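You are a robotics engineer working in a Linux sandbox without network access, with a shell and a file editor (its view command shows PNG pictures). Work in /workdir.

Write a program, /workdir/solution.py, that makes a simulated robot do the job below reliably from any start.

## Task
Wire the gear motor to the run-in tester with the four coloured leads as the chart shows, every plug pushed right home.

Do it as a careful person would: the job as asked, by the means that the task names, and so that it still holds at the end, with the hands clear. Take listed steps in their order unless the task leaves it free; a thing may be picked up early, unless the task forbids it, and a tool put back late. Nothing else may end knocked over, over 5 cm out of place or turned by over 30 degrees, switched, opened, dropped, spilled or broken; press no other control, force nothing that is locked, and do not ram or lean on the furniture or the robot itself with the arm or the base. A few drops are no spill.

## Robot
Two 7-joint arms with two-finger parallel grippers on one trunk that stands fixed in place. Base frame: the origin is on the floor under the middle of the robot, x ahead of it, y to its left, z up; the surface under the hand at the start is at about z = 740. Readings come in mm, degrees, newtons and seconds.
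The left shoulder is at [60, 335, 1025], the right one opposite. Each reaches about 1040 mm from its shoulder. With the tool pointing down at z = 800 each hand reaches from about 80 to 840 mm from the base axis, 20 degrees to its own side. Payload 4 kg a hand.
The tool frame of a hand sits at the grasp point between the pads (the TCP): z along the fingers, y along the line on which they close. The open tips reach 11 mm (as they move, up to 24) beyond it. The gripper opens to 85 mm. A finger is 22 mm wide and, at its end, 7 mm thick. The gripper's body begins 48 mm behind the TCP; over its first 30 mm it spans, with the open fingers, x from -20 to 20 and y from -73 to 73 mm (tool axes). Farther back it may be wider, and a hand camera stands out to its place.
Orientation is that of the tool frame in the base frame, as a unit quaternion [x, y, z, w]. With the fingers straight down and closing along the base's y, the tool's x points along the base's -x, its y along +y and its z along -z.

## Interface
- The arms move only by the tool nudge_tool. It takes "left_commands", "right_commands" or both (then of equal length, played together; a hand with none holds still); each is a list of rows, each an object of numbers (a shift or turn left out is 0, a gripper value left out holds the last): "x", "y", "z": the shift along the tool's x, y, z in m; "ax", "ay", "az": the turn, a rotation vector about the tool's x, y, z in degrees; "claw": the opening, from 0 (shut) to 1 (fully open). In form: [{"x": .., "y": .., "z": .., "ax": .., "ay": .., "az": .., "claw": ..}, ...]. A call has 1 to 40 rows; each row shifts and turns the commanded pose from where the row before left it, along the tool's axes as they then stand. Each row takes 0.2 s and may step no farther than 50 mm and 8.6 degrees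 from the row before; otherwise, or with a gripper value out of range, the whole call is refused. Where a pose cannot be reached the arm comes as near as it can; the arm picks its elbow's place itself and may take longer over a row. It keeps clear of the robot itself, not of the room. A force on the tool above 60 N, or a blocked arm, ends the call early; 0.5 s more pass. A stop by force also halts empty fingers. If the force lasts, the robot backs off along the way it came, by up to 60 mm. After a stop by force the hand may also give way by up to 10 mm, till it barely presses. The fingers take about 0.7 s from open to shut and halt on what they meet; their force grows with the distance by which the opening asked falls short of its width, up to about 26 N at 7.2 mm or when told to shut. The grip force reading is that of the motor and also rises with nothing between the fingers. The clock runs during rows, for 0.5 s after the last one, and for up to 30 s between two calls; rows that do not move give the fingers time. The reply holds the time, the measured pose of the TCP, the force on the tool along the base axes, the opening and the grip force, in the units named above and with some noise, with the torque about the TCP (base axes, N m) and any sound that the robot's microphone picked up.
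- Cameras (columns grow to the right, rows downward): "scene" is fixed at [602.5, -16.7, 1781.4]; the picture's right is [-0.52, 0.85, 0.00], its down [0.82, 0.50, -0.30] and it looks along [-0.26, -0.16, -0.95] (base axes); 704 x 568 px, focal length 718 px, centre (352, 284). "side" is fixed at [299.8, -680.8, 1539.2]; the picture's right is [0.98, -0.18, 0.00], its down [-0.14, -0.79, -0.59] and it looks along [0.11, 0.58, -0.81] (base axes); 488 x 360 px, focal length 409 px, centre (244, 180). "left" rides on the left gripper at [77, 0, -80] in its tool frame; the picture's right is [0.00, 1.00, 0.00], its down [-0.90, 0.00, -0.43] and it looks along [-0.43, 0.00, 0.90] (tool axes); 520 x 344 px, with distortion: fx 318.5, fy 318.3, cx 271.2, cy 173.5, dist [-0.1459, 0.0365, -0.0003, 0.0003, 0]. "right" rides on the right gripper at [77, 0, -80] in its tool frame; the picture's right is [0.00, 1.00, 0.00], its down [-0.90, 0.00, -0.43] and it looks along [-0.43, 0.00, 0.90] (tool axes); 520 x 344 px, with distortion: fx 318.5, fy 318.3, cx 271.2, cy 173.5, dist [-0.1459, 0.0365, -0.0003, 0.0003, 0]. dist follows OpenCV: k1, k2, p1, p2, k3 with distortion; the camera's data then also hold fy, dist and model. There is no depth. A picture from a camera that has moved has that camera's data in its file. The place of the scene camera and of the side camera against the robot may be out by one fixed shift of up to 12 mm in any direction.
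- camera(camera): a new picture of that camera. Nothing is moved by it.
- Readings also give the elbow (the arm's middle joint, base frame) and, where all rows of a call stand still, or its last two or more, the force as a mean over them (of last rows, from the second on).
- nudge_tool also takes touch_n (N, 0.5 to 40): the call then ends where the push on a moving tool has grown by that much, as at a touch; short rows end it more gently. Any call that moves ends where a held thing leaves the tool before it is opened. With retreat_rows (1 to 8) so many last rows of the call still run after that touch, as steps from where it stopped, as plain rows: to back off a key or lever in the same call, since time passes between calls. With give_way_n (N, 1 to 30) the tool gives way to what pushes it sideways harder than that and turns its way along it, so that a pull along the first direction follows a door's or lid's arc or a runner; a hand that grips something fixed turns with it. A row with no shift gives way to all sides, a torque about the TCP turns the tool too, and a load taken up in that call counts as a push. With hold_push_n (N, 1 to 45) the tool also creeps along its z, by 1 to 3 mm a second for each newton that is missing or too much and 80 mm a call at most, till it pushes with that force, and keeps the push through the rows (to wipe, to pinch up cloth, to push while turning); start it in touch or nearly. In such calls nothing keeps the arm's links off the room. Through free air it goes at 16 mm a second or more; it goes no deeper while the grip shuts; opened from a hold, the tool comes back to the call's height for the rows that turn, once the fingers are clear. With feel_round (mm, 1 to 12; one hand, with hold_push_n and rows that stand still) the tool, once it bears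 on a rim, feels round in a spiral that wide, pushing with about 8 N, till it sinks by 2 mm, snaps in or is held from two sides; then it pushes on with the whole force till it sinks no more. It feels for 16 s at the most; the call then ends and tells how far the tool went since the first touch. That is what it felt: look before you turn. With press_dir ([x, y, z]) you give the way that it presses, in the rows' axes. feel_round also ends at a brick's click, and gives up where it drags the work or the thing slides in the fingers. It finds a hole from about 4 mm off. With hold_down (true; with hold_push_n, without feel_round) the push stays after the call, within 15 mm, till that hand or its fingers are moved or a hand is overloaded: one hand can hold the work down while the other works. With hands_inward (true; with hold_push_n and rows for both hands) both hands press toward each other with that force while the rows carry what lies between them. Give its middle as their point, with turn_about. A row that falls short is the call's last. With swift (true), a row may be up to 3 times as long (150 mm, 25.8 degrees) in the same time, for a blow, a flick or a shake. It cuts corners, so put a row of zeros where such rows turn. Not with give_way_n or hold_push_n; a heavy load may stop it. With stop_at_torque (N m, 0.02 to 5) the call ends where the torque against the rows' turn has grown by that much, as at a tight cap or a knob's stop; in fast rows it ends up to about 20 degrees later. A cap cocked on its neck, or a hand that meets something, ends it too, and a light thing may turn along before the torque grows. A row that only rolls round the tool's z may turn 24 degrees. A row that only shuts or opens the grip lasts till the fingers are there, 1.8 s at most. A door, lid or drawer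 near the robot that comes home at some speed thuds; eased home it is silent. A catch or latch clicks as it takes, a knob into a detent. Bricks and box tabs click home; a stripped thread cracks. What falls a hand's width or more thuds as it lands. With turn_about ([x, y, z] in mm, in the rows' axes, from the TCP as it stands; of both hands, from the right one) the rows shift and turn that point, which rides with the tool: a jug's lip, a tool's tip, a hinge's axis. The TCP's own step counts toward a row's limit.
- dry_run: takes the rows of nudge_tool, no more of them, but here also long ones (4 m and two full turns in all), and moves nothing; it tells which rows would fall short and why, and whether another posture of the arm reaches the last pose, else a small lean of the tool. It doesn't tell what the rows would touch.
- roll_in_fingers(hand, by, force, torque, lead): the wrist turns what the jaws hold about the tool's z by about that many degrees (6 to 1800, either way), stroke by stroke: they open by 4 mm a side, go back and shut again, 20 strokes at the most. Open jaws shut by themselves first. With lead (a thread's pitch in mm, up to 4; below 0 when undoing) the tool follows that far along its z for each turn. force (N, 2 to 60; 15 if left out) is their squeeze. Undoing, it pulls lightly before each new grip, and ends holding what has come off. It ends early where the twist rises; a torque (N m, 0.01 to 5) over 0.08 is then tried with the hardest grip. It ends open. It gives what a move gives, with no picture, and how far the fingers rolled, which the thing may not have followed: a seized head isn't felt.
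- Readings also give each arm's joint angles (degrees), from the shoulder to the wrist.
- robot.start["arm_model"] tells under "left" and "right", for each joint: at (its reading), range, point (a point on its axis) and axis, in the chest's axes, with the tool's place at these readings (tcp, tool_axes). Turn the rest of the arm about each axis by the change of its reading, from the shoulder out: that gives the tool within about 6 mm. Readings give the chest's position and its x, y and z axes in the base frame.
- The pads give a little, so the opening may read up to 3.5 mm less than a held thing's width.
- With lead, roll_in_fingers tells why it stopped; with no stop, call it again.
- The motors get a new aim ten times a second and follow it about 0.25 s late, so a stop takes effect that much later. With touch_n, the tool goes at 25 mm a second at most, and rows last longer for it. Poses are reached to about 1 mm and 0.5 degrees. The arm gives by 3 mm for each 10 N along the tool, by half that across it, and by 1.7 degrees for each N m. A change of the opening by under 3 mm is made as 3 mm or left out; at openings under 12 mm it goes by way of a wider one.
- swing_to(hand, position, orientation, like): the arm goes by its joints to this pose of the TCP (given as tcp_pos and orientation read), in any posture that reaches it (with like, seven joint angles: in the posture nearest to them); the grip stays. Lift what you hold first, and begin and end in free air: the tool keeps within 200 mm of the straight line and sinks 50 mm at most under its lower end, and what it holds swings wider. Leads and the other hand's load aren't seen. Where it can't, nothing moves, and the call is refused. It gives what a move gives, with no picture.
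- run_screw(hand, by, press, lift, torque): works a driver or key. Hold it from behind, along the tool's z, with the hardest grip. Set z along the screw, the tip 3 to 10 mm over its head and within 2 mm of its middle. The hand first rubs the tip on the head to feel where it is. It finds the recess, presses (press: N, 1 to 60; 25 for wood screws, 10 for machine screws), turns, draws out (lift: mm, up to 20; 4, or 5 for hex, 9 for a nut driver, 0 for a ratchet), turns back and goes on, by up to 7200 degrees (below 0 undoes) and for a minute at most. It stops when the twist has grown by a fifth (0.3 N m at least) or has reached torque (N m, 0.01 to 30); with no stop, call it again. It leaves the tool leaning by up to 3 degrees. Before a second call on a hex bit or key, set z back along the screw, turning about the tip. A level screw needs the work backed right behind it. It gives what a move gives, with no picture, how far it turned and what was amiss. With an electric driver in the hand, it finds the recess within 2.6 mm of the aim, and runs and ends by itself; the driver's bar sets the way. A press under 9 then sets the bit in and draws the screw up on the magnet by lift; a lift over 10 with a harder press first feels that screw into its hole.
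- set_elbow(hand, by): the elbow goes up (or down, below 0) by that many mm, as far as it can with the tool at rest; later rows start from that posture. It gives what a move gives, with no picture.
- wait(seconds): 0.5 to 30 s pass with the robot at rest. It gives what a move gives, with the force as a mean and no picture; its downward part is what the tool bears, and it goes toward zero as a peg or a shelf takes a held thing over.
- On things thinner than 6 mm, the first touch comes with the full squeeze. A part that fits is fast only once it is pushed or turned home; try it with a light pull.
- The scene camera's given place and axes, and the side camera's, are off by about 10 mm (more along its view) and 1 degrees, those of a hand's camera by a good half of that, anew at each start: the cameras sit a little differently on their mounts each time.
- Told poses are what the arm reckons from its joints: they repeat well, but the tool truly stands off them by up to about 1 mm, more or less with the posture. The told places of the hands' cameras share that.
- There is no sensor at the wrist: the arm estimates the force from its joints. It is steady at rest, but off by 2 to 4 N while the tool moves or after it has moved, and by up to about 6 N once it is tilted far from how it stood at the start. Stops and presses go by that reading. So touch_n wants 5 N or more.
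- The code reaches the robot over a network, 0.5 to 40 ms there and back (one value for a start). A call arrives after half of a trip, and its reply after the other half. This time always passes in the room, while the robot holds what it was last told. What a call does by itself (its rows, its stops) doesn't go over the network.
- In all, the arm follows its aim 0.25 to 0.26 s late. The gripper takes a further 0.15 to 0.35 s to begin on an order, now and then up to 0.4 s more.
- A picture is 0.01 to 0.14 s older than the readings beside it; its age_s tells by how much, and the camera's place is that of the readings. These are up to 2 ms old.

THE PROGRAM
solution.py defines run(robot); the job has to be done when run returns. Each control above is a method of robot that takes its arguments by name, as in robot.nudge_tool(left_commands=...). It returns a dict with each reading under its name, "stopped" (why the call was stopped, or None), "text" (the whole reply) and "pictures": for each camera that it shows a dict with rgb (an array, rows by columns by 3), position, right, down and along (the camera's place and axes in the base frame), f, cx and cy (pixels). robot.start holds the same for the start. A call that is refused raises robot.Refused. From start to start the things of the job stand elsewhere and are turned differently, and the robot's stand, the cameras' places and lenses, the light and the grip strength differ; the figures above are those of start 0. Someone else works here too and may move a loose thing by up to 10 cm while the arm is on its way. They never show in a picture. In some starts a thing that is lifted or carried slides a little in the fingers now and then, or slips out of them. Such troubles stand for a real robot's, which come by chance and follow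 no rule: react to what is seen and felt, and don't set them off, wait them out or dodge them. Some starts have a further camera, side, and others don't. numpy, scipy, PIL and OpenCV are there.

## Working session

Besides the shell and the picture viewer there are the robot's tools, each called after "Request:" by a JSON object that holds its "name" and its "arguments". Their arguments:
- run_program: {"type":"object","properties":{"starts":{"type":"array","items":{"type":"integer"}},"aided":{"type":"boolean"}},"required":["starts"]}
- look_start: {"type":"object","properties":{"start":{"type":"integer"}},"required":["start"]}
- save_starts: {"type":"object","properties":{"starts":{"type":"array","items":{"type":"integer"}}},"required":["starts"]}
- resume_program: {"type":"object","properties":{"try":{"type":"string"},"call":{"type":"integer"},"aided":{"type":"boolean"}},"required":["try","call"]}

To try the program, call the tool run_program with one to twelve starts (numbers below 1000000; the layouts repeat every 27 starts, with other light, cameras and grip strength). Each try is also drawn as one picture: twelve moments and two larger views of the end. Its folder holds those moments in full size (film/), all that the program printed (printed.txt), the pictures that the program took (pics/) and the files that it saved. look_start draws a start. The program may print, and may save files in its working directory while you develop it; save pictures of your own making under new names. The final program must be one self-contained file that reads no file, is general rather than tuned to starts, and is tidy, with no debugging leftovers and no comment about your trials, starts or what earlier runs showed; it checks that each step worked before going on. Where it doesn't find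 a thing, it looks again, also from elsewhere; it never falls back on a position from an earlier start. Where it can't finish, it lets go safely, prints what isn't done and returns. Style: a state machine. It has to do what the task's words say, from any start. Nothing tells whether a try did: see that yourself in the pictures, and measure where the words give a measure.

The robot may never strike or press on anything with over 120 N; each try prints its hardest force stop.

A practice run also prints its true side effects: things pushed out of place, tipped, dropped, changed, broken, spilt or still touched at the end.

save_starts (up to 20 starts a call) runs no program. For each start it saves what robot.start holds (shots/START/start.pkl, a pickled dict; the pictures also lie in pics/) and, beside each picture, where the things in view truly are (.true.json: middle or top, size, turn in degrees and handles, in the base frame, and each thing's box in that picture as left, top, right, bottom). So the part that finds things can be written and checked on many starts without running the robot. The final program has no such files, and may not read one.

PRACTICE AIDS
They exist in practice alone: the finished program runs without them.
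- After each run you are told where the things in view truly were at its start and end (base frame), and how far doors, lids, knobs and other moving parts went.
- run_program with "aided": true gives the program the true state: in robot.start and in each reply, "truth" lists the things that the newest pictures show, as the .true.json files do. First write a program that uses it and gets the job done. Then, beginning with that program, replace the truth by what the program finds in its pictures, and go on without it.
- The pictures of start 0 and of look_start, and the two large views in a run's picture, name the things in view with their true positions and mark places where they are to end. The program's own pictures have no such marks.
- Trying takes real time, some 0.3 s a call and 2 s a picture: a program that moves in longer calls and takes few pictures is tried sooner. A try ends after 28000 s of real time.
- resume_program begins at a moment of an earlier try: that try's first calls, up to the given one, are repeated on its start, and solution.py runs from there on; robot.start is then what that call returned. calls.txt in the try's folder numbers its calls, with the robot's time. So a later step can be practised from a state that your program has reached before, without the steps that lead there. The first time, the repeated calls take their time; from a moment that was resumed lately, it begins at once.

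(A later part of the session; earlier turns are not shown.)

```bash
cd /workdir && cat src/45_leads.py src/50_grip.py src/55_seating.py
```

```text
# ---------------------------------------------------------------- leads on the bench

@dataclass
class Plug:
    """A plug that lies on the bench; the azimuth is the way its pin points."""
    middle: np.ndarray
    azimuth: float
    fit: float = 1.0

    def at(self, along, across=0.0):
        return self.middle + np.multiply.outer(along, heading(self.azimuth)) + np.multiply.outer(across, heading(self.azimuth + 90))

    def turned(self, yaw):
        """The plug once jaws that are turned against it have shut on it."""
        return Plug(self.at(GRIP_ALONG + 0.06 * abs(yaw)) - heading(self.azimuth + yaw) * GRIP_ALONG, self.azimuth + yaw)

    def outline(self):
        return self.at(*patch(BODY_REAR, BODY_FRONT, -7, 7))

    def covers(self, points, rear, front, half_width):
        """Which points lie in a rectangle about the plug's axis."""
        along, across = ((points - self.middle) @ heading(self.azimuth + turn) for turn in (0, 90))
        return (along > rear) & (along < front) & (np.abs(across) < half_width)


@dataclass
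class Lead:
    colour: str
    plugs: list
    cable: np.ndarray

    def line(self):
        """The middle line from the front of one plug's body to the front of the other's."""
        along = np.arange(BODY_FRONT, -PLUG_HALF, -1)
        return np.vstack([self.plugs[0].at(along), self.cable] + [plug.at(along[::-1]) for plug in self.plugs[1:]])


def patch(rear, front, right, left):
    along, across = np.meshgrid(np.linspace(rear, front, int((front - rear) / 1.5) + 2),
                                np.linspace(right, left, int((left - right) / 1.5) + 2))
    return np.array([along.ravel(), across.ravel()])


PLUG_PARTS = {'body': patch(BODY_REAR + 0.5, BODY_FRONT - 0.5, -6, 6),
              'boot': patch(-PLUG_HALF, BODY_REAR - 1, -2, 2),
              'pin': patch(BODY_FRONT + 4, PLUG_HALF - 1, -1, 1),
              'around': np.hstack([patch(BODY_REAR, BODY_FRONT + 6, 9, 11), patch(BODY_REAR, BODY_FRONT + 6, -11, -9),
                                   patch(BODY_FRONT + 2, BODY_FRONT + 7, -8, 8),
                                   patch(-PLUG_HALF, BODY_REAR - 4, 6, 9), patch(-PLUG_HALF, BODY_REAR - 4, -9, -6)])}


class TopView:
    """A stretch of the bench from above, a pixel to the millimetre, put together from pictures."""

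    def __init__(self, shots, units, low, high, z):
        self.grid = level_grid(low, high, z, 1.0)
        before_units = level_grid(units[0].foot - [200, 800, 0], units[0].foot + [0, 500, 0], z, 4.0)
        total, weights = 0.0, 0.0
        for view, opening in shots:
            usable = open_area(view, opening, units)
            image, bare = tints_against_bench(view, usable, before_units)
            usable *= hull_of_large_parts(bare)
            nearness = (200 / np.linalg.norm(self.grid - view.position, axis=-1)) ** 10
            weight = view.sample(self.grid, cv2.blur(usable, (3, 3))) ** 8 * view.sees(self.grid) * nearness
            total, weights = total + view.sample(self.grid, image) * weight[..., None], weights + weight
        self.bench = weights > 1e-9
        self.tints = total / (weights[..., None] + 1e-10)
        self.maps = colour_maps(self.tints)
        self.smooth = {name: cv2.GaussianBlur(image, (0, 0), 1.0) for name, image in self.maps.items()}

    def read(self, image, points):
        return ndimage.map_coordinates(image, np.moveaxis((points - self.grid[0, 0])[..., :2], -1, 0), order=1)

    def cell(self, point):
        return tuple(np.clip(np.round(point - self.grid[0, 0])[:2].astype(int), 0, np.array(self.bench.shape) - 1))

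    def likeness(self, plug, hue):
        body, boot, around = (self.share(plug, part, hue) for part in ('body', 'boot', 'around'))
        return (body - around + 0.25 * boot + 0.5 * self.share(plug, 'pin', 'pin')) / 1.75

    def share(self, plug, part, hue):
        return self.read(self.smooth[hue], plug.at(*PLUG_PARTS[part])).mean(-1)

    def shade(self, plug):
        """Black or grey, allowing for glare on a black body; None where one lies across the other."""
        dark, middling = np.percentile(self.read(self.tints[..., 0], plug.at(*PLUG_PARTS['body'])), [15, 50])
        return 'grey' if dark > -0.55 else 'black' if middling < -0.25 else None

    def fitted(self, guess, hue):
        def moved(p, fit=0.0):
            return Plug(guess.middle + [p[0], p[1], 0], guess.azimuth + 3 * p[2], fit)

        best = minimize(lambda p: -self.likeness(moved(p), hue), np.zeros(3), method='Nelder-Mead',
                        options={'initial_simplex': np.r_[np.zeros((1, 3)), 2 * np.eye(3)], 'xatol': 0.05, 'fatol': 1e-4})
        return moved(best.x, -best.fun)

    def plugs(self, colour):
        """The plugs of a colour, best fit first."""
        hue = 'cool' if colour in ('black', 'grey') else colour
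        thick = (cv2.blur(self.maps[hue], (9, 9)) > 0.65) & (cv2.blur(self.maps[hue], (45, 45)) < 0.55)
        seeds, found = self.grid[::2, ::2][thick[::2, ::2]], []
        scores = np.array([self.likeness(Plug(seeds[:, None], azimuth), hue) for azimuth in range(0, 360, 12)])
        while (scores > 0.4).any():
            turn, seed = np.unravel_index(scores.argmax(), scores.shape)
            guess = Plug(seeds[seed], 12.0 * turn)
            scores[:, guess.covers(seeds, -PLUG_HALF, PLUG_HALF, PLUG_RADIUS + 2)] = 0
            plug = self.fitted(guess, hue)
            if (plug.fit > 0.5 and self.share(plug, 'pin', 'pin') > 0.15 and (hue != 'cool' or self.shade(plug) == colour)
                    and all(np.linalg.norm(plug.middle - other.middle) > 12 for other in found)):
                found.append(plug)
        return sorted(found, key=lambda plug: -plug.fit)

    def trace(self, colour, start, end=None):
        """The middle line of a cable between two points, or as far as it shows, in steps of a millimetre."""
        cost = (0.03 + (1 - self.smooth[colour]) ** 2).ravel()
        cells = np.arange(cost.size).reshape(self.bench.shape)
        links = [(cells[:, :-1], cells[:, 1:], 1.0), (cells[:-1], cells[1:], 1.0),
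                 (cells[:-1, :-1], cells[1:, 1:], 1.41), (cells[:-1, 1:], cells[1:, :-1], 1.41)]
        first, second, length = (np.concatenate([np.broadcast_to(link[k], link[0].shape).ravel() for link in links]) for k in range(3))
        graph = coo_matrix(((cost[first] + cost[second]) * length, (first, second)), (cost.size,) * 2)
        effort, before = dijkstra(graph, directed=False, indices=cells[self.cell(start)], return_predecessors=True)
        points = self.grid.reshape(-1, 3)
        path = [np.argmax(np.linalg.norm(points - start, axis=1) - effort) if end is None else cells[self.cell(end)]]
        while before[path[-1]] >= 0:
            path.append(before[path[-1]])
        line = ndimage.gaussian_filter1d(points[path[::-1]], 2.5, axis=0, mode='nearest')
        run = np.r_[0, np.cumsum(np.linalg.norm(np.diff(line, axis=0), axis=1))]
        return np.stack([np.interp(np.arange(run[-1] + 1), run, axis) for axis in line.T], -1)

    def lead(self, colour):
        """The lead of a colour with those of its plugs that show; None if neither does."""
        plugs = self.plugs(colour)[:2]
        return Lead(colour, plugs, self.trace(colour, *(plug.at(-PLUG_HALF) for plug in plugs))) if plugs else None

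    def clutter(self, plug):
        """Points of the cables and of the plug bodies that lie near a plug."""
        taken = (np.max([self.maps[hue] for hue in ('brown', 'green', 'cool')], 0) > 0.6).astype(np.uint8)
        taken[plug.covers(self.grid, -60, PLUG_HALF + 3, PLUG_RADIUS + 2)] = 0
        cables, bodies = (cv2.morphologyEx(taken, cv2.MORPH_OPEN, cv2.getStructuringElement(cv2.MORPH_ELLIPSE, (size, size)))
                          for size in (3, 12))
        return self.grid[cables > 0], self.grid[bodies > 0]

    def buried(self, lead, others):
        """Which steps of a lead's line have one of the other leads lying on top."""
        line = lead.line()
        under = np.zeros(len(line), bool)
        for other in others:
            crossings, count = ndimage.label(cKDTree(other.line()).query(line)[0] < 2.0)
            own_tints, other_tints = (np.median(self.tints_at(each.cable), 0) for each in (lead, other))
            for crossing in range(1, count + 1):
                seen = self.tints_at(line[crossings == crossing]).mean(0)
                under[crossings == crossing] |= np.linalg.norm(seen - other_tints) < np.linalg.norm(seen - own_tints)
        return under

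    def tints_at(self, points):
        return np.stack([self.read(self.tints[..., k], points) for k in range(3)], -1) * [1, 2, 3]


# ---------------------------------------------------------------- a plug in the fingers

@dataclass
class Grip:
    """Where a held plug's pin is, in the tool's frame: the middle of its round tip and the way it points."""
    tip: np.ndarray
    pitch: float

    @property
    def axis(self):
        return np.array([np.cos(np.radians(self.pitch)), 0, np.sin(np.radians(self.pitch))])

    @property
    def upright_tilt(self):
        """The tool's tilt at which the pin points straight down."""
        return self.pitch - 90

    def at(self, along, above=0.0):
        """A point on the plug, counted from its middle."""
        return self.tip + self.axis * (along - PIN_TIP) + np.cross([0, 1, 0], self.axis) * above

    def moved(self, slide, turn):
        pivot = self.at(*GRIP_CENTRE)
        swung = Rotation.from_euler('y', -turn, degrees=True).apply(self.tip + self.axis * slide - pivot)
        return Grip(pivot + swung, self.pitch + turn)

    def landed(self, depth):
        """The grip that looks the same to the camera, given that the pin met the panel at this supposed depth."""
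        ray = unit(self.tip - CAMERA_IN_TOOL)
        return Grip(self.tip - ray * np.clip(depth / (ray @ self.axis), -7, 7), self.pitch)

    def is_firm(self):
        """Whether enough of the body is between the pads and the pin stands clear of them."""
        offset = NOMINAL_GRIP.at(*GRIP_CENTRE) - self.at(*GRIP_CENTRE)
        return abs(self.pitch - PICK_TILT) < 18 and abs(offset @ self.axis) < 7 and np.linalg.norm(offset) < 9


def lowest_corner(tilt):
    return np.array([-FINGER_HALF_WIDTH * np.sign(tilt), 0, FINGER_TIP])


NOMINAL_GRIP = Grip(lowest_corner(PICK_TILT) - Grip(np.zeros(3), PICK_TILT).at(GRIP_ALONG, LOW_GRIP - PLUG_RADIUS), PICK_TILT)


def white_of(view):
    grey = view.rgb.mean(-1)
    bright = view.rgb[(grey > np.percentile(grey, 75)) & (view.rgb.max(-1) < 252)]
    return np.median(bright, 0) if len(bright) > 100 else np.full(3, 255.0)


def gilt_image(view):
    """How much yellower than white each pixel is."""
    red, green, blue = np.moveaxis(view.rgb / white_of(view), -1, 0)
    return (np.minimum(red, green) - blue - 0.6 * np.maximum(np.abs(red - 1.1 * green) - 0.15 * green, 0)).astype(np.float32)


def may_be(colour, view, grip):
    """False if the plug that a hand holds upright looks clearly more like one of another colour."""
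    along, across = patch(-8, 8, -4, 4)[..., None]
    body = view.sample(view.from_tool(grip.at(along, PLUG_RADIUS) + across * [0, 1, 0])[None])[0]
    seen = np.median(tints(np.log((body + 10) / (white_of(view) + 10))), 0)
    misfits = {name: np.linalg.norm(seen - usual) for name, usual in UPRIGHT_TINTS.items()}
    return misfits[colour] < min(misfits.values()) + 0.25


def see_pin(view, grip):
    """The pixels where the pin comes out from behind the body and where it ends; None if it doesn't show."""
    step = 0.2
    along, across = np.arange(-12, 48, step), np.arange(-7, 7, step)
    points = view.from_tool(grip.at(0) + along[:, None, None] * grip.axis + across[:, None] * [0, 1, 0])
    strip = cv2.GaussianBlur(view.sample(points, gilt_image(view)), (0, 0), 1.5)
    core = ndimage.uniform_filter1d(strip, int(3 / step), axis=1)
    sides = np.maximum(*(ndimage.shift(core, (0, way * 4.5 / step), order=0, mode='nearest') for way in (1, -1)))
    ridge = ndimage.uniform_filter1d(core - sides, int(8 / step), axis=0)
    row, column = np.unravel_index(ridge.argmax(), ridge.shape)
    if ridge[row, column] < 0.04:
        return None
    profile = core[:, column]
    parts = ndimage.label(profile > 0.5 * np.median(profile[max(row - 15, 0):row + 15]))[0]
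    rows = np.flatnonzero(parts == parts[row])
    if not parts[row] or not 6 < len(rows) * step < 22:
        return None
    ends = []
    for end, part in ((rows[0], rows[:len(rows) // 2]), (rows[-1], rows[len(rows) // 2:])):
        section = strip[part].mean(0) * (np.abs(across - across[column]) < 3.5)
        inside = np.flatnonzero(section > 0.4 * section.max())
        ends.append(view.project(points[end, inside].mean(0)))
    return np.array(ends)


def measure_grip(view, expected):
    """The grip that explains the pin in a picture by a slide and a turn in the fingers; None without a pin."""
    seen = see_pin(view, expected)
    if seen is None:
        return None

    def changed(p):
        grip = expected.moved(p[0], p[1])
        return Grip(grip.tip + [0, p[2], 0], grip.pitch)

    def misfit(p, stiffness):
        grip = changed(p)
        ray = unit(grip.tip - view.to_tool(view.position))
        rim = grip.tip + PIN_RADIUS * unit(grip.axis - ray * (ray @ grip.axis))
        errors = view.project(view.from_tool([grip.at(*BODY_EDGE), rim])) - seen
        return np.r_[errors[:, 1], errors[1, 0], stiffness * p[1]]

    turned, unturned = (least_squares(misfit, np.zeros(3), args=(stiffness,)).x for stiffness in (0.02, 2.0))
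    return changed(turned if abs(turned[1]) > 5 else unturned)


# ---------------------------------------------------------------- a plug in its socket

def upright_patch(view, socket, ahead, half_width, low, high):
    """Points of an upright rectangle that faces the camera from over a socket."""
    toward = unit((view.position - socket) * [1, 1, 0])
    across, up = np.meshgrid(np.arange(-half_width, half_width + 0.1, 0.5), np.arange(low, high + 0.1, 0.5))
    return socket + toward * ahead + across[..., None] * np.cross(UP, toward) + up[..., None] * UP


def bare_panel(view, socket):
    """How much of the panel shows where the body of a plug would hide it."""
    image = tints(np.log(cv2.GaussianBlur(view.rgb, (0, 0), 0.6) + 10))
    panel = np.median(view.sample(upright_patch(view, socket, 13, 9, 0, 0), image), (0, 1))
    body = view.sample(upright_patch(view, socket, PLUG_RADIUS, 4.5, 8, 14), image)
    return np.all(np.abs(body - panel) < [0.2, 0.08, 0.08], -1).mean()


def bare_pin(view, socket):
    """How much a gilt pin stands out between a socket and the body of its plug."""
    strip = view.sample(upright_patch(view, socket, 0, 5, 1, 8), gilt_image(view))
    return (strip[:, 8:13].mean(1) - strip[:, [0, -1]].max(1)).max()


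def is_home(view, socket):
    """Whether a plug stands in a socket with none of its pin showing, as seen from low down."""
    return bare_panel(view, socket) < 0.15 and bare_pin(view, socket) < 0.048
```

```bash
cd /workdir && cat src/60_rig.py src/70_plan.py; cat dbg.py; cat mk.sh
```

```text
# ---------------------------------------------------------------- arms

class Trouble(Exception):
    """A step did not work out; the hand is the one whose hold is to blame, if any."""

    def __init__(self, message, hand=None):
        super().__init__(message)
        self.hand = hand


class Hand:
    """One arm: what it was last told, its camera's mounting error, the unit it serves and the plug it holds."""

    def __init__(self, name, side):
        self.name, self.side = name, side
        self.pose = self.axes = None
        self.opening = FULL_OPENING
        self.mount = np.zeros(6)
        self.unit = self.grip = None

    def facing(self, outward):
        """The azimuth that turns the camera from the robot's trunk toward this hand's own side."""
        return 180.0 - self.side * outward

    @staticmethod
    def wrist(pose):
        return pose.to_base([0, 0, -WRIST_BEHIND_TOOL])

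    def stretch(self, pose):
        """From the shoulder to the wrist."""
        return self.wrist(pose) - SHOULDER * [1, self.side, 1]

    def slack(self, pose):
        """How much nearer to the shoulder the wrist might be and still be lifted past it."""
        return np.linalg.norm(np.maximum(self.stretch(pose), [-np.inf, -np.inf, 0])) - REACH[0]

    def reaches(self, pose):
        return self.slack(pose) > 0 and np.linalg.norm(self.stretch(pose)) < REACH[1]

    def over(self, place, height):
        """The pose that holds the plug upright with the end of its pin at a height over a place."""
        return Pose.placing(self.grip.at(PLUG_HALF), place + UP * height, self.pose.azimuth, self.grip.upright_tilt)

    def depth_in(self, socket):
        return socket[2] - (self.pose.point + self.axes @ self.grip.at(PLUG_HALF))[2]


class Rig:
    """Moves and pictures, in terms of poses in the base frame."""

    def __init__(self, robot):
        self.robot = robot
        self.reply = robot.start
        self.hands = [Hand('left', 1), Hand('right', -1)]
        for hand in self.hands:
            self.adopt(hand)

    def reading(self, hand, name):
        return np.array(self.reply[f'{hand.name}_{name}'], float)

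    def measured(self, hand):
        return self.reading(hand, 'tcp_pos'), Rotation.from_quat(self.reading(hand, 'orientation')).as_matrix()

    def holds_plug(self, hand):
        return hand.opening == 0 and abs(self.reading(hand, 'finger_gap') - 2 * PLUG_RADIUS) < 2.5

    def heard(self, sound):
        return sound in str(self.reply.get('heard'))

    def look(self, hand):
        return View(self.robot.camera(camera=hand.name)['pictures'][hand.name], self.reading(hand, 'tcp_pos'), hand.mount)

    def adopt(self, hand):
        """Take the measured pose as the one to go on from."""
        point, hand.axes = self.measured(hand)
        azimuth = azimuth_of(np.cross(UP, hand.axes[:, 1]), hand.pose.azimuth if hand.pose else 180.0)
        hand.pose = Pose(point, azimuth, np.degrees(np.arctan2(hand.axes[2, 0], -hand.axes[2, 2])))

    def move(self, goals, step=40.0, opening=None, pause=0, **options):
        """Take hands straight to their goals; True if they got there."""
        count = 1
        for hand, goal in goals.items():
            turn = np.hypot(goal.azimuth - hand.pose.azimuth, goal.tilt - hand.pose.tilt)
            count = max(count, int(np.ceil(max(np.linalg.norm(goal.point - hand.pose.point) / step, turn / 7.5))))
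        levelling = max(int((angle_between(hand.axes, hand.pose.axes) + 6.5) / 7.5) for hand in goals)
        shares = np.r_[np.zeros(levelling), np.arange(1, count + 1) / count, np.ones(pause)]
        starts = {hand: hand.pose for hand in goals}
        far = any(np.linalg.norm(hand.wrist(goal) - hand.wrist(hand.pose)) > 60 for hand, goal in goals.items())
        for first in range(0, len(shares), 40):
            commands = {}
            for hand, goal in goals.items():
                rows = [self.next_row(hand, starts[hand].toward(goal, share)) for share in shares[first:first + 40]]
                commands[f'{hand.name}_commands'] = rows
                if opening is not None:
                    rows[0]['claw'] = opening / FULL_OPENING
            blocked = far and not self.make_room(commands)
            if not blocked:
                self.reply = self.robot.nudge_tool(**commands, **options)
            for hand in goals:
                self.adopt(hand)
                hand.opening = hand.opening if blocked or opening is None else opening
            if blocked or self.reply['stopped']:
                return False
        return all(np.linalg.norm(hand.pose.point - goal.point) < 10 and angle_between(hand.axes, goal.axes) < 3
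                   for hand, goal in goals.items())

    def make_room(self, commands):
        """Shift the elbows until the rows are in reach; False if that can't be done."""
        for by in -50, -60, 150, 0:
            verdict = self.robot.dry_run(**commands)['text']
            short = [hand for hand in self.hands if f'{hand.name} hand would fall short' in verdict]
            if not short or not by:
                return not short
            for hand in short:
                self.reply = self.robot.set_elbow(hand=hand.name, by=by)

    def go(self, goals, **options):
        if not self.move(goals, **options):
            raise Trouble(f"a move fell short ({self.reply['stopped'] or 'out of reach'})")

    def feel_round(self, hand):
        """Rub a pin round on the panel until it is in its hole; True if it is."""
        self.reply = self.robot.nudge_tool(**{f'{hand.name}_commands': [{}] * 3}, feel_round=8, hold_push_n=11,
                                           press_dir=(hand.axes.T @ -UP).tolist())
        self.adopt(hand)
        return 'it sank' in str(self.reply['stopped'])

    def wait(self, seconds):
        self.reply = self.robot.wait(seconds=seconds)

    def set_jaws(self, hands, opening):
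        self.reply = self.robot.nudge_tool(**{f'{hand.name}_commands': [{'claw': opening / FULL_OPENING}] for hand in hands})
        for hand in hands:
            hand.opening = opening

    @staticmethod
    def next_row(hand, pose):
        """The row that takes a hand on to a near pose."""
        shift = hand.axes.T @ (pose.point - hand.pose.point) / 1000
        turn = Rotation.from_matrix(hand.axes.T @ pose.axes).as_rotvec(degrees=True)
        turn *= 8.4 / max(np.linalg.norm(turn), 8.4)
        hand.pose, hand.axes = pose, hand.axes @ Rotation.from_rotvec(turn, degrees=True).as_matrix()
        return dict(zip(('x', 'y', 'z', 'ax', 'ay', 'az'), map(float, [*shift, *turn])))

    def swing(self, hand, goal, like):
        self.reply = self.robot.swing_to(hand=hand.name, position=goal.point.tolist(), like=list(like),
                                         orientation=Rotation.from_matrix(goal.axes).as_quat().tolist())
        hand.pose = goal
        self.adopt(hand)


# ---------------------------------------------------------------- where the hands may go

def hand_shell():
    """Points on the outside of a nearly shut hand, its camera and its wrist, in the tool's frame."""
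    blocks = [[(FINGER_TIP, -11, 11, 20), (-27, -20, 20, 45), (-70, -20, 20, 66), (-100, -38, 38, 45)],
              [(-72, 0, 97, 22), (-108, 0, 97, 22)], [(-85, -55, 0, 38), (-125, -55, 0, 38)]]
    points = []
    for sections in blocks:
        for first, second in zip(sections, sections[1:]):
            for z, low, high, half in np.linspace(first, second, 6):
                points += itertools.product(np.linspace(low, high, 3), (-half, 0, half), [z])
    for z, radius in np.linspace((-110, 52), (-WRIST_BEHIND_TOOL, 72), 12):
        points += [heading(azimuth) * radius + UP * z for azimuth in range(0, 360, 30)]
    return np.array(points)


HAND_SHELL = hand_shell()


class Clutter:
    """Points of the cables and of the plug bodies that lie about."""

    def __init__(self, cables, bodies):
        self.cables, self.bodies = cKDTree(cables), cKDTree(bodies)

    @staticmethod
    def of(leads):
        nothing = [np.zeros((0, 3))]
        return Clutter(np.vstack([lead.line() for lead in leads] + nothing),
                       np.vstack([plug.outline() for lead in leads for plug in lead.plugs] + nothing))

    def room(self, plug):
        """A measure of how free a plug would lie."""
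        line = plug.at(np.arange(-60.0, 61, 10))
        return min(self.cables.query(line)[0].min(), 35) + 2 * min(self.bodies.query(line)[0].min(), 50)


class Bench:
    """The two units on the bench, and what they leave to the hands."""

    def __init__(self, tester, motor):
        self.units = tester, motor
        self.middle = (tester.foot + motor.foot) / 2
        self.z = self.middle[2]

    def place(self, ahead, left, up):
        return self.middle + [ahead, left, up]

    def clearance(self, pose):
        points = pose.to_base(HAND_SHELL)
        return min(each.distance(points).min() for each in self.units)

    def admits(self, hand, pose, margin=4):
        return hand.reaches(pose) and self.clearance(pose) > margin

    def above(self, pose):
        """A pose near by that is high over the strip of bench in front of the units."""
        x, y, z = pose.point
        return Pose(np.array([min(x, self.middle[0] - 110), y, np.clip(z, self.z + 240, self.z + 320)]), pose.azimuth, np.clip(pose.tilt, -5, 30))

    def pose_at(self, plug, azimuth, tilt, height):
        return Pose.placing(lowest_corner(tilt), np.r_[plug.at(GRIP_ALONG)[:2], self.z + height], azimuth, tilt)

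    def grasp(self, hand, plug, clutter, tilt=PICK_TILT, flip=0.0, leeway=50.0):
        """The pose in which a hand can take a plug without meeting a unit or catching another lead, or None."""
        for yaw in PICK_YAWS:
            jaws = plug.turned(yaw)
            height = HIGH_GRIP if jaws.covers(clutter.cables.data, -19, 4, 23.5).any() else LOW_GRIP
            pose = self.pose_at(jaws, azimuth_of(heading(jaws.azimuth + flip), hand.facing(90)), tilt, height)
            if (abs(pose.azimuth - hand.facing(90)) <= leeway and self.admits(hand, pose)
                    and not jaws.covers(clutter.bodies.data, -22, 5, 22).any()):
                return pose
        return None

    def upright_grasp(self, hand, plug, clutter):
        """A pose in which a hand can take a plug that lies awkwardly, only to move it; or None."""
        poses = (self.grasp(hand, plug, clutter, tilt, flip, 90.0) for tilt in (1, -15, 20, -30) for flip in (0, 180))
        return next(filter(None, poses), None)

    def close_look(self, hand, plug, azimuth, nearest):
        poses = [Pose.looking(plug.middle, nearest + more, azimuth, tilt) for more in range(0, 181, 15) for tilt in (30, 42, 15)]
        return next((pose for pose in poses if self.admits(hand, pose, 8)), poses[-1])

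    def free_spot(self, hand, lefts, clutter):
        """Where on the strip in front of the units a hand could best take a plug, at one of some places along it."""
        spots = [Plug(np.array([self.middle[0] - ahead, y, self.z + PLUG_RADIUS]), hand.facing(90))
                 for ahead in range(120, 201, 10) for y in lefts if ahead == 120 or self.middle[0] - ahead > NEAREST_SPOT]
        return max(spots, key=lambda spot: clutter.room(spot) - 0.2 * abs(spot.middle[0] - self.middle[0] + 135))

    def better_place(self, hand, pose, plug, taker, clutter):
        """The pose that sets an awkward plug down lengthwise where the taker can get at it; or None."""
        azimuth = azimuth_of(heading(taker.facing(90)), plug.azimuth)

        def merit(spot):
            return (clutter.room(spot) - 0.2 * np.linalg.norm(spot.middle - plug.middle)
                    + 200 * self.admits(taker, self.pose_at(spot, taker.facing(90), PICK_TILT, LOW_GRIP)))

        places = level_grid(self.place(-190, -400, 0), self.place(-109, 401, 0), self.z + PLUG_RADIUS, 20).reshape(-1, 3)
        spots = sorted((Plug(place, azimuth) for place in places), key=merit, reverse=True)
        poses = (self.pose_at(spot, pose.azimuth + azimuth - plug.azimuth, pose.tilt, HIGH_GRIP) for spot in spots)
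        return next((pose for pose in poses if self.admits(hand, pose)), None)


def seated_pose(socket, azimuth):
    """The pose of a hand that holds a plug which is home in a socket."""
    return Pose.placing(NOMINAL_GRIP.at(BODY_FRONT), socket, azimuth, NOMINAL_GRIP.upright_tilt)


def withdrawn(pose):
    """A pose drawn back from a standing plug."""
    return pose.shifted(UP * 25 + heading(pose.azimuth) * 35)


def plugging_azimuths(sockets):
    """The least turned azimuths for both hands at their sockets that keep the wrists in reach and apart."""
    def cost(choice):
        wrists, total = [], 0.0
        for (hand, socket), azimuth in zip(sockets.items(), choice):
            pose = seated_pose(socket, azimuth)
            wrists.append(hand.wrist(pose))
            total += abs(azimuth - 180) + 3 * max(0, 25 - hand.slack(pose))
        return total + 3 * max(0, 215 - np.linalg.norm(wrists[0] - wrists[1]))

    return dict(zip(sockets, min(itertools.product(np.arange(140.0, 221, 5), repeat=2), key=cost)))




# ---- development hooks
import pickle, io
np.set_printoptions(precision=1, suppress=True, linewidth=200)
_LOG = []; _TXT = []; _CUR = {'state': ''}
def say(*a):
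    _TXT.append(' '.join(str(x) for x in a))
_move = Rig.move
def _mv(self, goals, *a, **k):
    ok = _move(self, goals, *a, **k)
    for h, g in goals.items():
        p, R = self.measured(h); e = np.linalg.norm(p - g.point); ea = angle_between(R, g.axes)
        say('  mv', h.name[0], self.reply['time'], g.point.round(1), round(g.azimuth), round(g.tilt), 'err %.1f %.1f' % (e, ea), 'q', self.reading(h, 'joint angles').round().astype(int).tolist(), 'F', self.reading(h, 'contact_force'), 'g', self.reading(h, 'finger_gap'), (self.reply['stopped'] or '')[:130].replace('the force on the tool changed by as much as was asked; the commanded pose now lies on the row', 'touch'), '' if ok else '!!!', self.reply.get('sound') or (self.reply.get('heard') and 'HEARD '+self.reply['heard']) or '')
    return ok
Rig.move = _mv
def _look(self, hand):
    r = self.robot.camera(camera=hand.name); p = dict(r['pictures'][hand.name])
    _LOG.append(dict(state=_CUR['state'], hand=hand.name, pic=p, tcp=self.reading(hand, 'tcp_pos'), mount=hand.mount.copy(), opening=hand.opening, time=self.reply['time'], truth=r.get('truth'), grip=hand.grip and (hand.grip.tip.copy(), hand.grip.pitch)))
    say('  pic', len(_LOG) - 1, hand.name[0])
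    return View(p, _LOG[-1]['tcp'], hand.mount)
Rig.look = _look
def _wrap(cls, name, show):
    f = getattr(cls, name) if not isinstance(cls, dict) else cls[name]
    def g(*a, **k):
        r = f(*a, **k); say(' ', name, show(r, *a)); return r
    if isinstance(cls, dict): cls[name] = g
    else: setattr(cls, name, g)
_wrap(globals(), 'measure_grip', lambda r, *a: r and (r.tip, round(r.pitch, 1)))
_wrap(globals(), 'calibrate', lambda r, s, *a: (len(s), r[0].mean(0), r[1], round(r[2], 2)))
_wrap(globals(), 'bare_panel', lambda r, *a: round(r, 2)); _wrap(globals(), 'bare_pin', lambda r, *a: round(r, 3)); _wrap(globals(), 'read_wiring', lambda r, *a: r)
_wrap(Rig, 'feel_round', lambda r, s, h: (s.reply['time'], h.pose, s.reply['stopped'], [l for l in s.reply['text'].split(chr(10)) if not l.startswith(('left', 'right', 'chest', 'time'))]))
_wrap(Hand, 'depth_in', lambda r, *a: round(r, 1))
_wrap(TopView, 'clutter', lambda r, s, p: (p.middle, round(p.azimuth), round(p.fit, 2), 'cables', int(p.covers(r[0], -19, 4, 23).sum()), 'bodies', int(p.covers(r[1], -22, 5, 22).sum())))
_wrap(Rig, 'swing', lambda r, s, h, *a: (h.name, s.reply['time'], s.reading(h, 'joint angles').round().tolist()))
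_wrap(Rig, 'set_jaws', lambda r, s, hs, o: (o, [float(s.reading(h, 'finger_gap')) for h in hs], s.reply['stopped'] or ''))
_wrap(Job, 'choose', lambda r, s: (r.__name__, s.colour, s.first.name, s.near.middle, s.far and s.far.middle, s.buried, {c: len(l.plugs) for c, l in s.leads.items()}))
class _Spy:
    def __init__(s, r): s._r = r
    def __getattr__(s, n): return getattr(s._r, n)
    def dry_run(s, **k):
        r = s._r.dry_run(**k)
        if 'fall short' in r['text']: say('  DRY', r['text'][:260])
        return r
_ms = measure_socket
def measure_socket(v, p):
    r = _ms(v, p)
    if _CUR['state'] != 'find_units': say('  socket', None if r is None else r - p)
    return r
def _snap(job):
    return dict(hands=[dict(mount=h.mount, unit=h.unit and (('tester', 'motor')[h is job.right], h.unit.sockets), grip=h.grip and (h.grip.tip.copy(), h.grip.pitch), opening=h.opening) for h in job.hands], wired=set(job.wired), wiring=job.wiring, time=job.rig.reply['time'],
                leads={c: ([(p.middle, p.azimuth) for p in l.plugs], l.cable) for c, l in job.leads.items()}, colour=job.colour, first=job.first and job.hands.index(job.first), near=job.near and (job.near.middle, job.near.azimuth), far=job.far and (job.far.middle, job.far.azimuth), buried=job.buried)
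def _restore(job, s):
    for h, d in zip(job.hands, s['hands']):
        h.mount, h.opening = d['mount'], d['opening']; h.unit = d['unit'] and Unit(*d['unit'], None); h.grip = d['grip'] and Grip(*d['grip'])
    job.bench = Bench(job.left.unit, job.right.unit); job.wired, job.wiring = set(s['wired']), s['wiring']; job.carried = set(job.wired); job.snapped = set(itertools.product(job.wired, job.hands))
    job.leads = {c: Lead(c, [Plug(*p) for p in P], cab) for c, (P, cab) in s['leads'].items()}; job.colour = s['colour']; job.buried = s.get('buried')
    if s.get('near'): job.first, job.near, job.far = job.hands[s['first']], Plug(*s['near']), s['far'] and Plug(*s['far'])
RESUME = None
PATIENCE = 10
def run(robot):
    job = Job(_Spy(robot)); state = job.turn_wrists; snaps = []; trail = []
    if RESUME:
        import base64
        s = pickle.loads(base64.b64decode(RESUME)); _restore(job, s); state = getattr(job, s['state'])
    try:
        while state:
            _CUR['state'] = state.__name__; snaps.append(dict(_snap(job), state=state.__name__))
            say('STATE', len(snaps) - 1, state.__name__, job.rig.reply['time'], job.colour)
            if state.__name__ not in ('turn_wrists', 'find_units', 'read_chart', 'survey', 'choose', 'carry', 'find_holes', 'push_home', 'take_second', 'inspect', 'inspect_all', 'finish', 'report', 'g', 'take_first', 'regroup'): trail.append(state.__name__ + ':' + str(job.colour))
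            try:
                state = state()
            except (Trouble, robot.Refused) as trouble:
                say('TROUBLE', trouble); trail.append('[%.0fs]' % job.rig.reply['time'])
                state = job.recover(state, trouble if isinstance(trouble, Trouble) else Trouble(str(trouble)))
    finally:
        print(' '.join(trail), '| wired', len(job.wired), 't', job.rig.reply['time'])
        open('trace.txt', 'w').write('\n'.join(_TXT) + '\n')
        pickle.dump((_LOG, snaps), open('log.pkl', 'wb'))
#!/bin/bash
# mk.sh [extra files]: development build
cd /workdir; cat src/*.py dbg.py "$@" > solution.py; python -c "import ast;ast.parse(open('solution.py').read())" && python -m pyflakes solution.py 2>/dev/null | head
```

```bash
cd /workdir && ls runs | tail -5; ./st.sh 035_150 | cut -c1-200 | tail -50; cat tr.sh st.sh
```

```text
035_start153
035_start154
035_start155
035_start156
035_start158
 0:turn_wrists 1:find_units(p0) 2:read_chart(p16) 3:survey(p17) 4:g
    choose ('take_first', 'grey', 'right', ([ 419.7, -249.1, 745. ]), ([345.9, 288.5, 745. ]), F, {'brown': 2, 'black': 2, 'grey': 2, 'green': 2})
 5:take_first(p21) 6:take_second(p23) 7:carry 8:find_holes(p25) 9:push_home 10:inspect(p27) 11:survey(p29) 12:g
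    choose ('take_first', 'green', 'left', ([294.1, 273.9, 745. ]), ([ 322.1, -271.6, 745. ]), F, {'brown': 2, 'black': 2, 'green': 2})
 13:take_first(p33) 14:take_second(p35) 15:carry 16:find_holes(p37) 17:push_home 18:inspect(p39) 19:survey(p41) 20:g
    choose ('take_first', 'black', 'left', ([346.2, 99.3, 745. ]), ([ 373. , -443.2, 745. ]), F, {'brown': 2, 'black': 2})
 21:take_first(p45) 22:take_second(p47) 23:carry 24:find_holes(p49) 25:push_home 26:inspect(p51) 27:survey(p53) 28:g
    choose ('take_first', 'brown', 'left', ([374.1, 182.9, 745. ]), ([ 375.4, -358.6, 745. ]), F, {'brown': 2})
 29:take_first(p57) 30:take_second(p59) 31:carry 32:find_holes(p61) 33:push_home 34:inspect(p63) 35:take_again 36:push_home 37:inspect(p65) 38:survey 39:inspect_all(p67) 40:finish 41:report
#!/bin/bash
# tr.sh run first_snap last_snap [width]
awk -v a=$2 -v b=$3 '/^STATE/{n=$2} n>=a&&n<=b' /workdir/runs/${1/_/_start}/trace.txt | sed 's/np.float64//g; s/array//g; s/  */ /g' | if [ -z "$Q" ]; then sed 's/q \[[^]]*\]//'; else sed 's/F \[[^]]*\]//'; fi | cut -c1-${4:-170}
#!/bin/bash
# st.sh run [tail]: states, pictures and troubles in short
grep "STATE\|TROUBLE\|SLIP\|choose\|passed its limit\|HEARD [^s]\| pic " runs/${1/_/_start}/trace.txt | sed 's/np.float64//g; s/np.False_/F/; s/np.True_/T/; s/array//g; s/  */ /g; s/q \[[^]]*\]//' | awk '/^STATE/{printf " %s:%s", $2,$3; n=0; next} /^ pic/{if(n++==0) printf "(p%s)", $2; next} {print "\n   " substr($0,1,150)}' | grep -v '^$' | tail -${2:-40}
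```

```bash
cd /workdir && ./tr.sh 035_150 32 37; ./st.sh 035_154 | grep -n take_again | cut -c1-260
```

```text
STATE 32 find_holes 335.6 brown
 pic 61 l
 measure_grip (([13.4, 0. , 48.9]), (54.7))
 socket [ 0.2 -0.4 0. ]
 mv l 337.0 [462.2 132.2 864.3] 180 -35 err 0.9 0.4  F [-2.2 1.3 -0.2] g 14.1 
 mv l 340.1 [462.2 132.2 849.3] 180 -35 err 9.4 0.1  F [-0.8 -0.2 2.2] g 14.1 stopped in row 13 (left hand): touch's lin !!! 
 depth_in 0.5
 feel_round (344.1, Pose(point=([463.7, 131.8, 852.7]), azimuth=(180.18223586491695), tilt=(-37.0882026184858)), 'stopped in row 3 (left hand): it sank and bears again, o
 depth_in 6.0
 pic 62 r
 measure_grip (([11.7, -0. , 46.9]), (55.0))
 socket [0.6 0. 0. ]
 mv r 345.6 [ 473.4 -167.6 920.1] 180 -35 err 0.3 0.1  F [ 0.5 -3.2 0.7] g 14.1 
 mv r 349.4 [ 473.4 -167.6 905.1] 180 -35 err 1.0 0.4  F [ 1.3 -2.7 4. ] g 14.1 
 depth_in 9.0
 depth_in 9.0
STATE 33 push_home 349.4 brown
 depth_in 6.0
 mv l 352.3 [461.3 134.1 833.2] 180 -37 err 14.6 1.6  F [-6. 0.9 27.3] g 14.1 !!! 
 depth_in 10.5
 mv l 353.6 [461.4 132.6 845.7] 180 -39 err 1.6 0.2  F [-6.9 1.3 29.8] g 14.1 
 depth_in 10.9
 mv l 354.9 [461.3 132.6 845.2] 180 -39 err 1.2 0.4  F [-6.6 1.2 32.1] g 14.1 
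 depth_in 11.7
 mv l 356.6 [463.1 129.4 863.4] 180 -39 err 16.9 1.7  F [-0.1 2.9 -0.1] g 14.1 !!! 
 depth_in 9.0
 mv r 359.4 [ 470.8 -169.5 889.5] 180 -35 err 9.6 1.0  F [ 1.8 -1.1 21.5] g 14.1 HEARD snap
 depth_in 16.0
 mv r 360.7 [ 475. -165.7 907.7] 180 -36 err 9.0 0.9  F [ 3.2 -1.5 4.8] g 14.1 
 set_jaws (24.0, [24.1, 24.1], '')
 mv l 363.5 [427.1 131.7 871.7] 180 -37 err 0.7 0.5  F [-0.8 1. 0.6] g 24.1 
 mv r 363.5 [ 438.5 -167.3 924.1] 180 -36 err 2.4 0.4  F [ 1.5 -2.3 0.1] g 24.1 
STATE 34 inspect 363.5 brown
 pic 63 l
 pic 64 r
 bare_panel 0.0
 bare_pin 0.061
STATE 35 take_again 363.5 brown
 mv l 366.0 [374.3 132.7 970. ] 180 -10 err 0.6 0.1  F [-0.3 0.6 -0.2] g 24.1 
 mv r 366.0 [ 385.1 -167.8 970. ] 180 -10 err 0.8 0.3  F [ 0.2 -1.2 -1.5] g 24.1 
 mv l 368.0 [426.5 132.7 868.5] 180 -35 err 0.5 0.1  F [-1.1 -0.7 1. ] g 24.1 
 mv l 370.6 [461.5 132.7 843.5] 180 -35 err 1.1 0.1  F [-1.6 0.4 0.2] g 24.1 
 set_jaws (0, [14.1], '')
 mv r 373.4 [ 437.3 -167.8 926.8] 180 -35 err 0.5 0.2  F [-0.2 -2. 1.9] g 24.1 
 mv r 375.9 [ 472.3 -167.8 901.8] 180 -35 err 0.6 0.3  F [-0.4 -1.8 2.6] g 24.1 
 set_jaws (0, [14.1], '')
STATE 36 push_home 377.0 brown
 depth_in 13.6
 mv l 379.3 [458.1 135. 831. ] 180 -35 err 7.9 1.1  F [-0.6 -0.9 12.4] g 14.1 HEARD snap
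 depth_in 17.9
 mv l 380.5 [462.1 130.4 845.6] 180 -36 err 7.5 0.8  F [ 0. -0.8 0.4] g 14.1 
 depth_in 13.4
 mv r 382.8 [ 469.8 -169.6 889.2] 180 -35 err 12.1 1.5  F [-1.4 -1.4 24.7] g 14.1 !!! 
 depth_in 13.1
 mv r 384.1 [ 471.2 -168.5 899.1] 180 -37 err 2.0 0.2  F [-2.4 -2.2 28.5] g 14.1 
 depth_in 13.2
 mv r 385.4 [ 471.2 -168.5 899. ] 180 -37 err 2.0 0.4  F [-0.5 -1.5 29.2] g 14.1 
 depth_in 13.2
 mv r 387.1 [ 474.7 -165.8 916.6] 180 -37 err 15.2 1.8  F [1.6 0.2 2.2] g 14.1 !!! 
 set_jaws (24.0, [24.1, 24.1], '')
 mv l 389.6 [425.5 132.2 863.5] 180 -35 err 0.4 0.0  F [-0.2 -0.3 0.3] g 24.1 
 mv r 389.6 [ 438.1 -167.9 926.6] 180 -35 err 1.5 0.2  F [ 0.9 -1.1 0.5] g 24.1 
STATE 37 inspect 389.6 brown
 pic 65 l
 pic 66 r
 bare_panel 0.0
 bare_pin 0.01
 bare_panel 0.0
 bare_pin 0.006
9: 29:take_first(p56) 30:take_second(p58) 31:carry 32:find_holes(p60) 33:push_home 34:inspect(p62) 35:take_again 36:push_home 37:inspect(p64) 38:take_again 39:push_home 40:inspect(p66) 41:survey 42:inspect_all(p68) 43:finish 44:report
```

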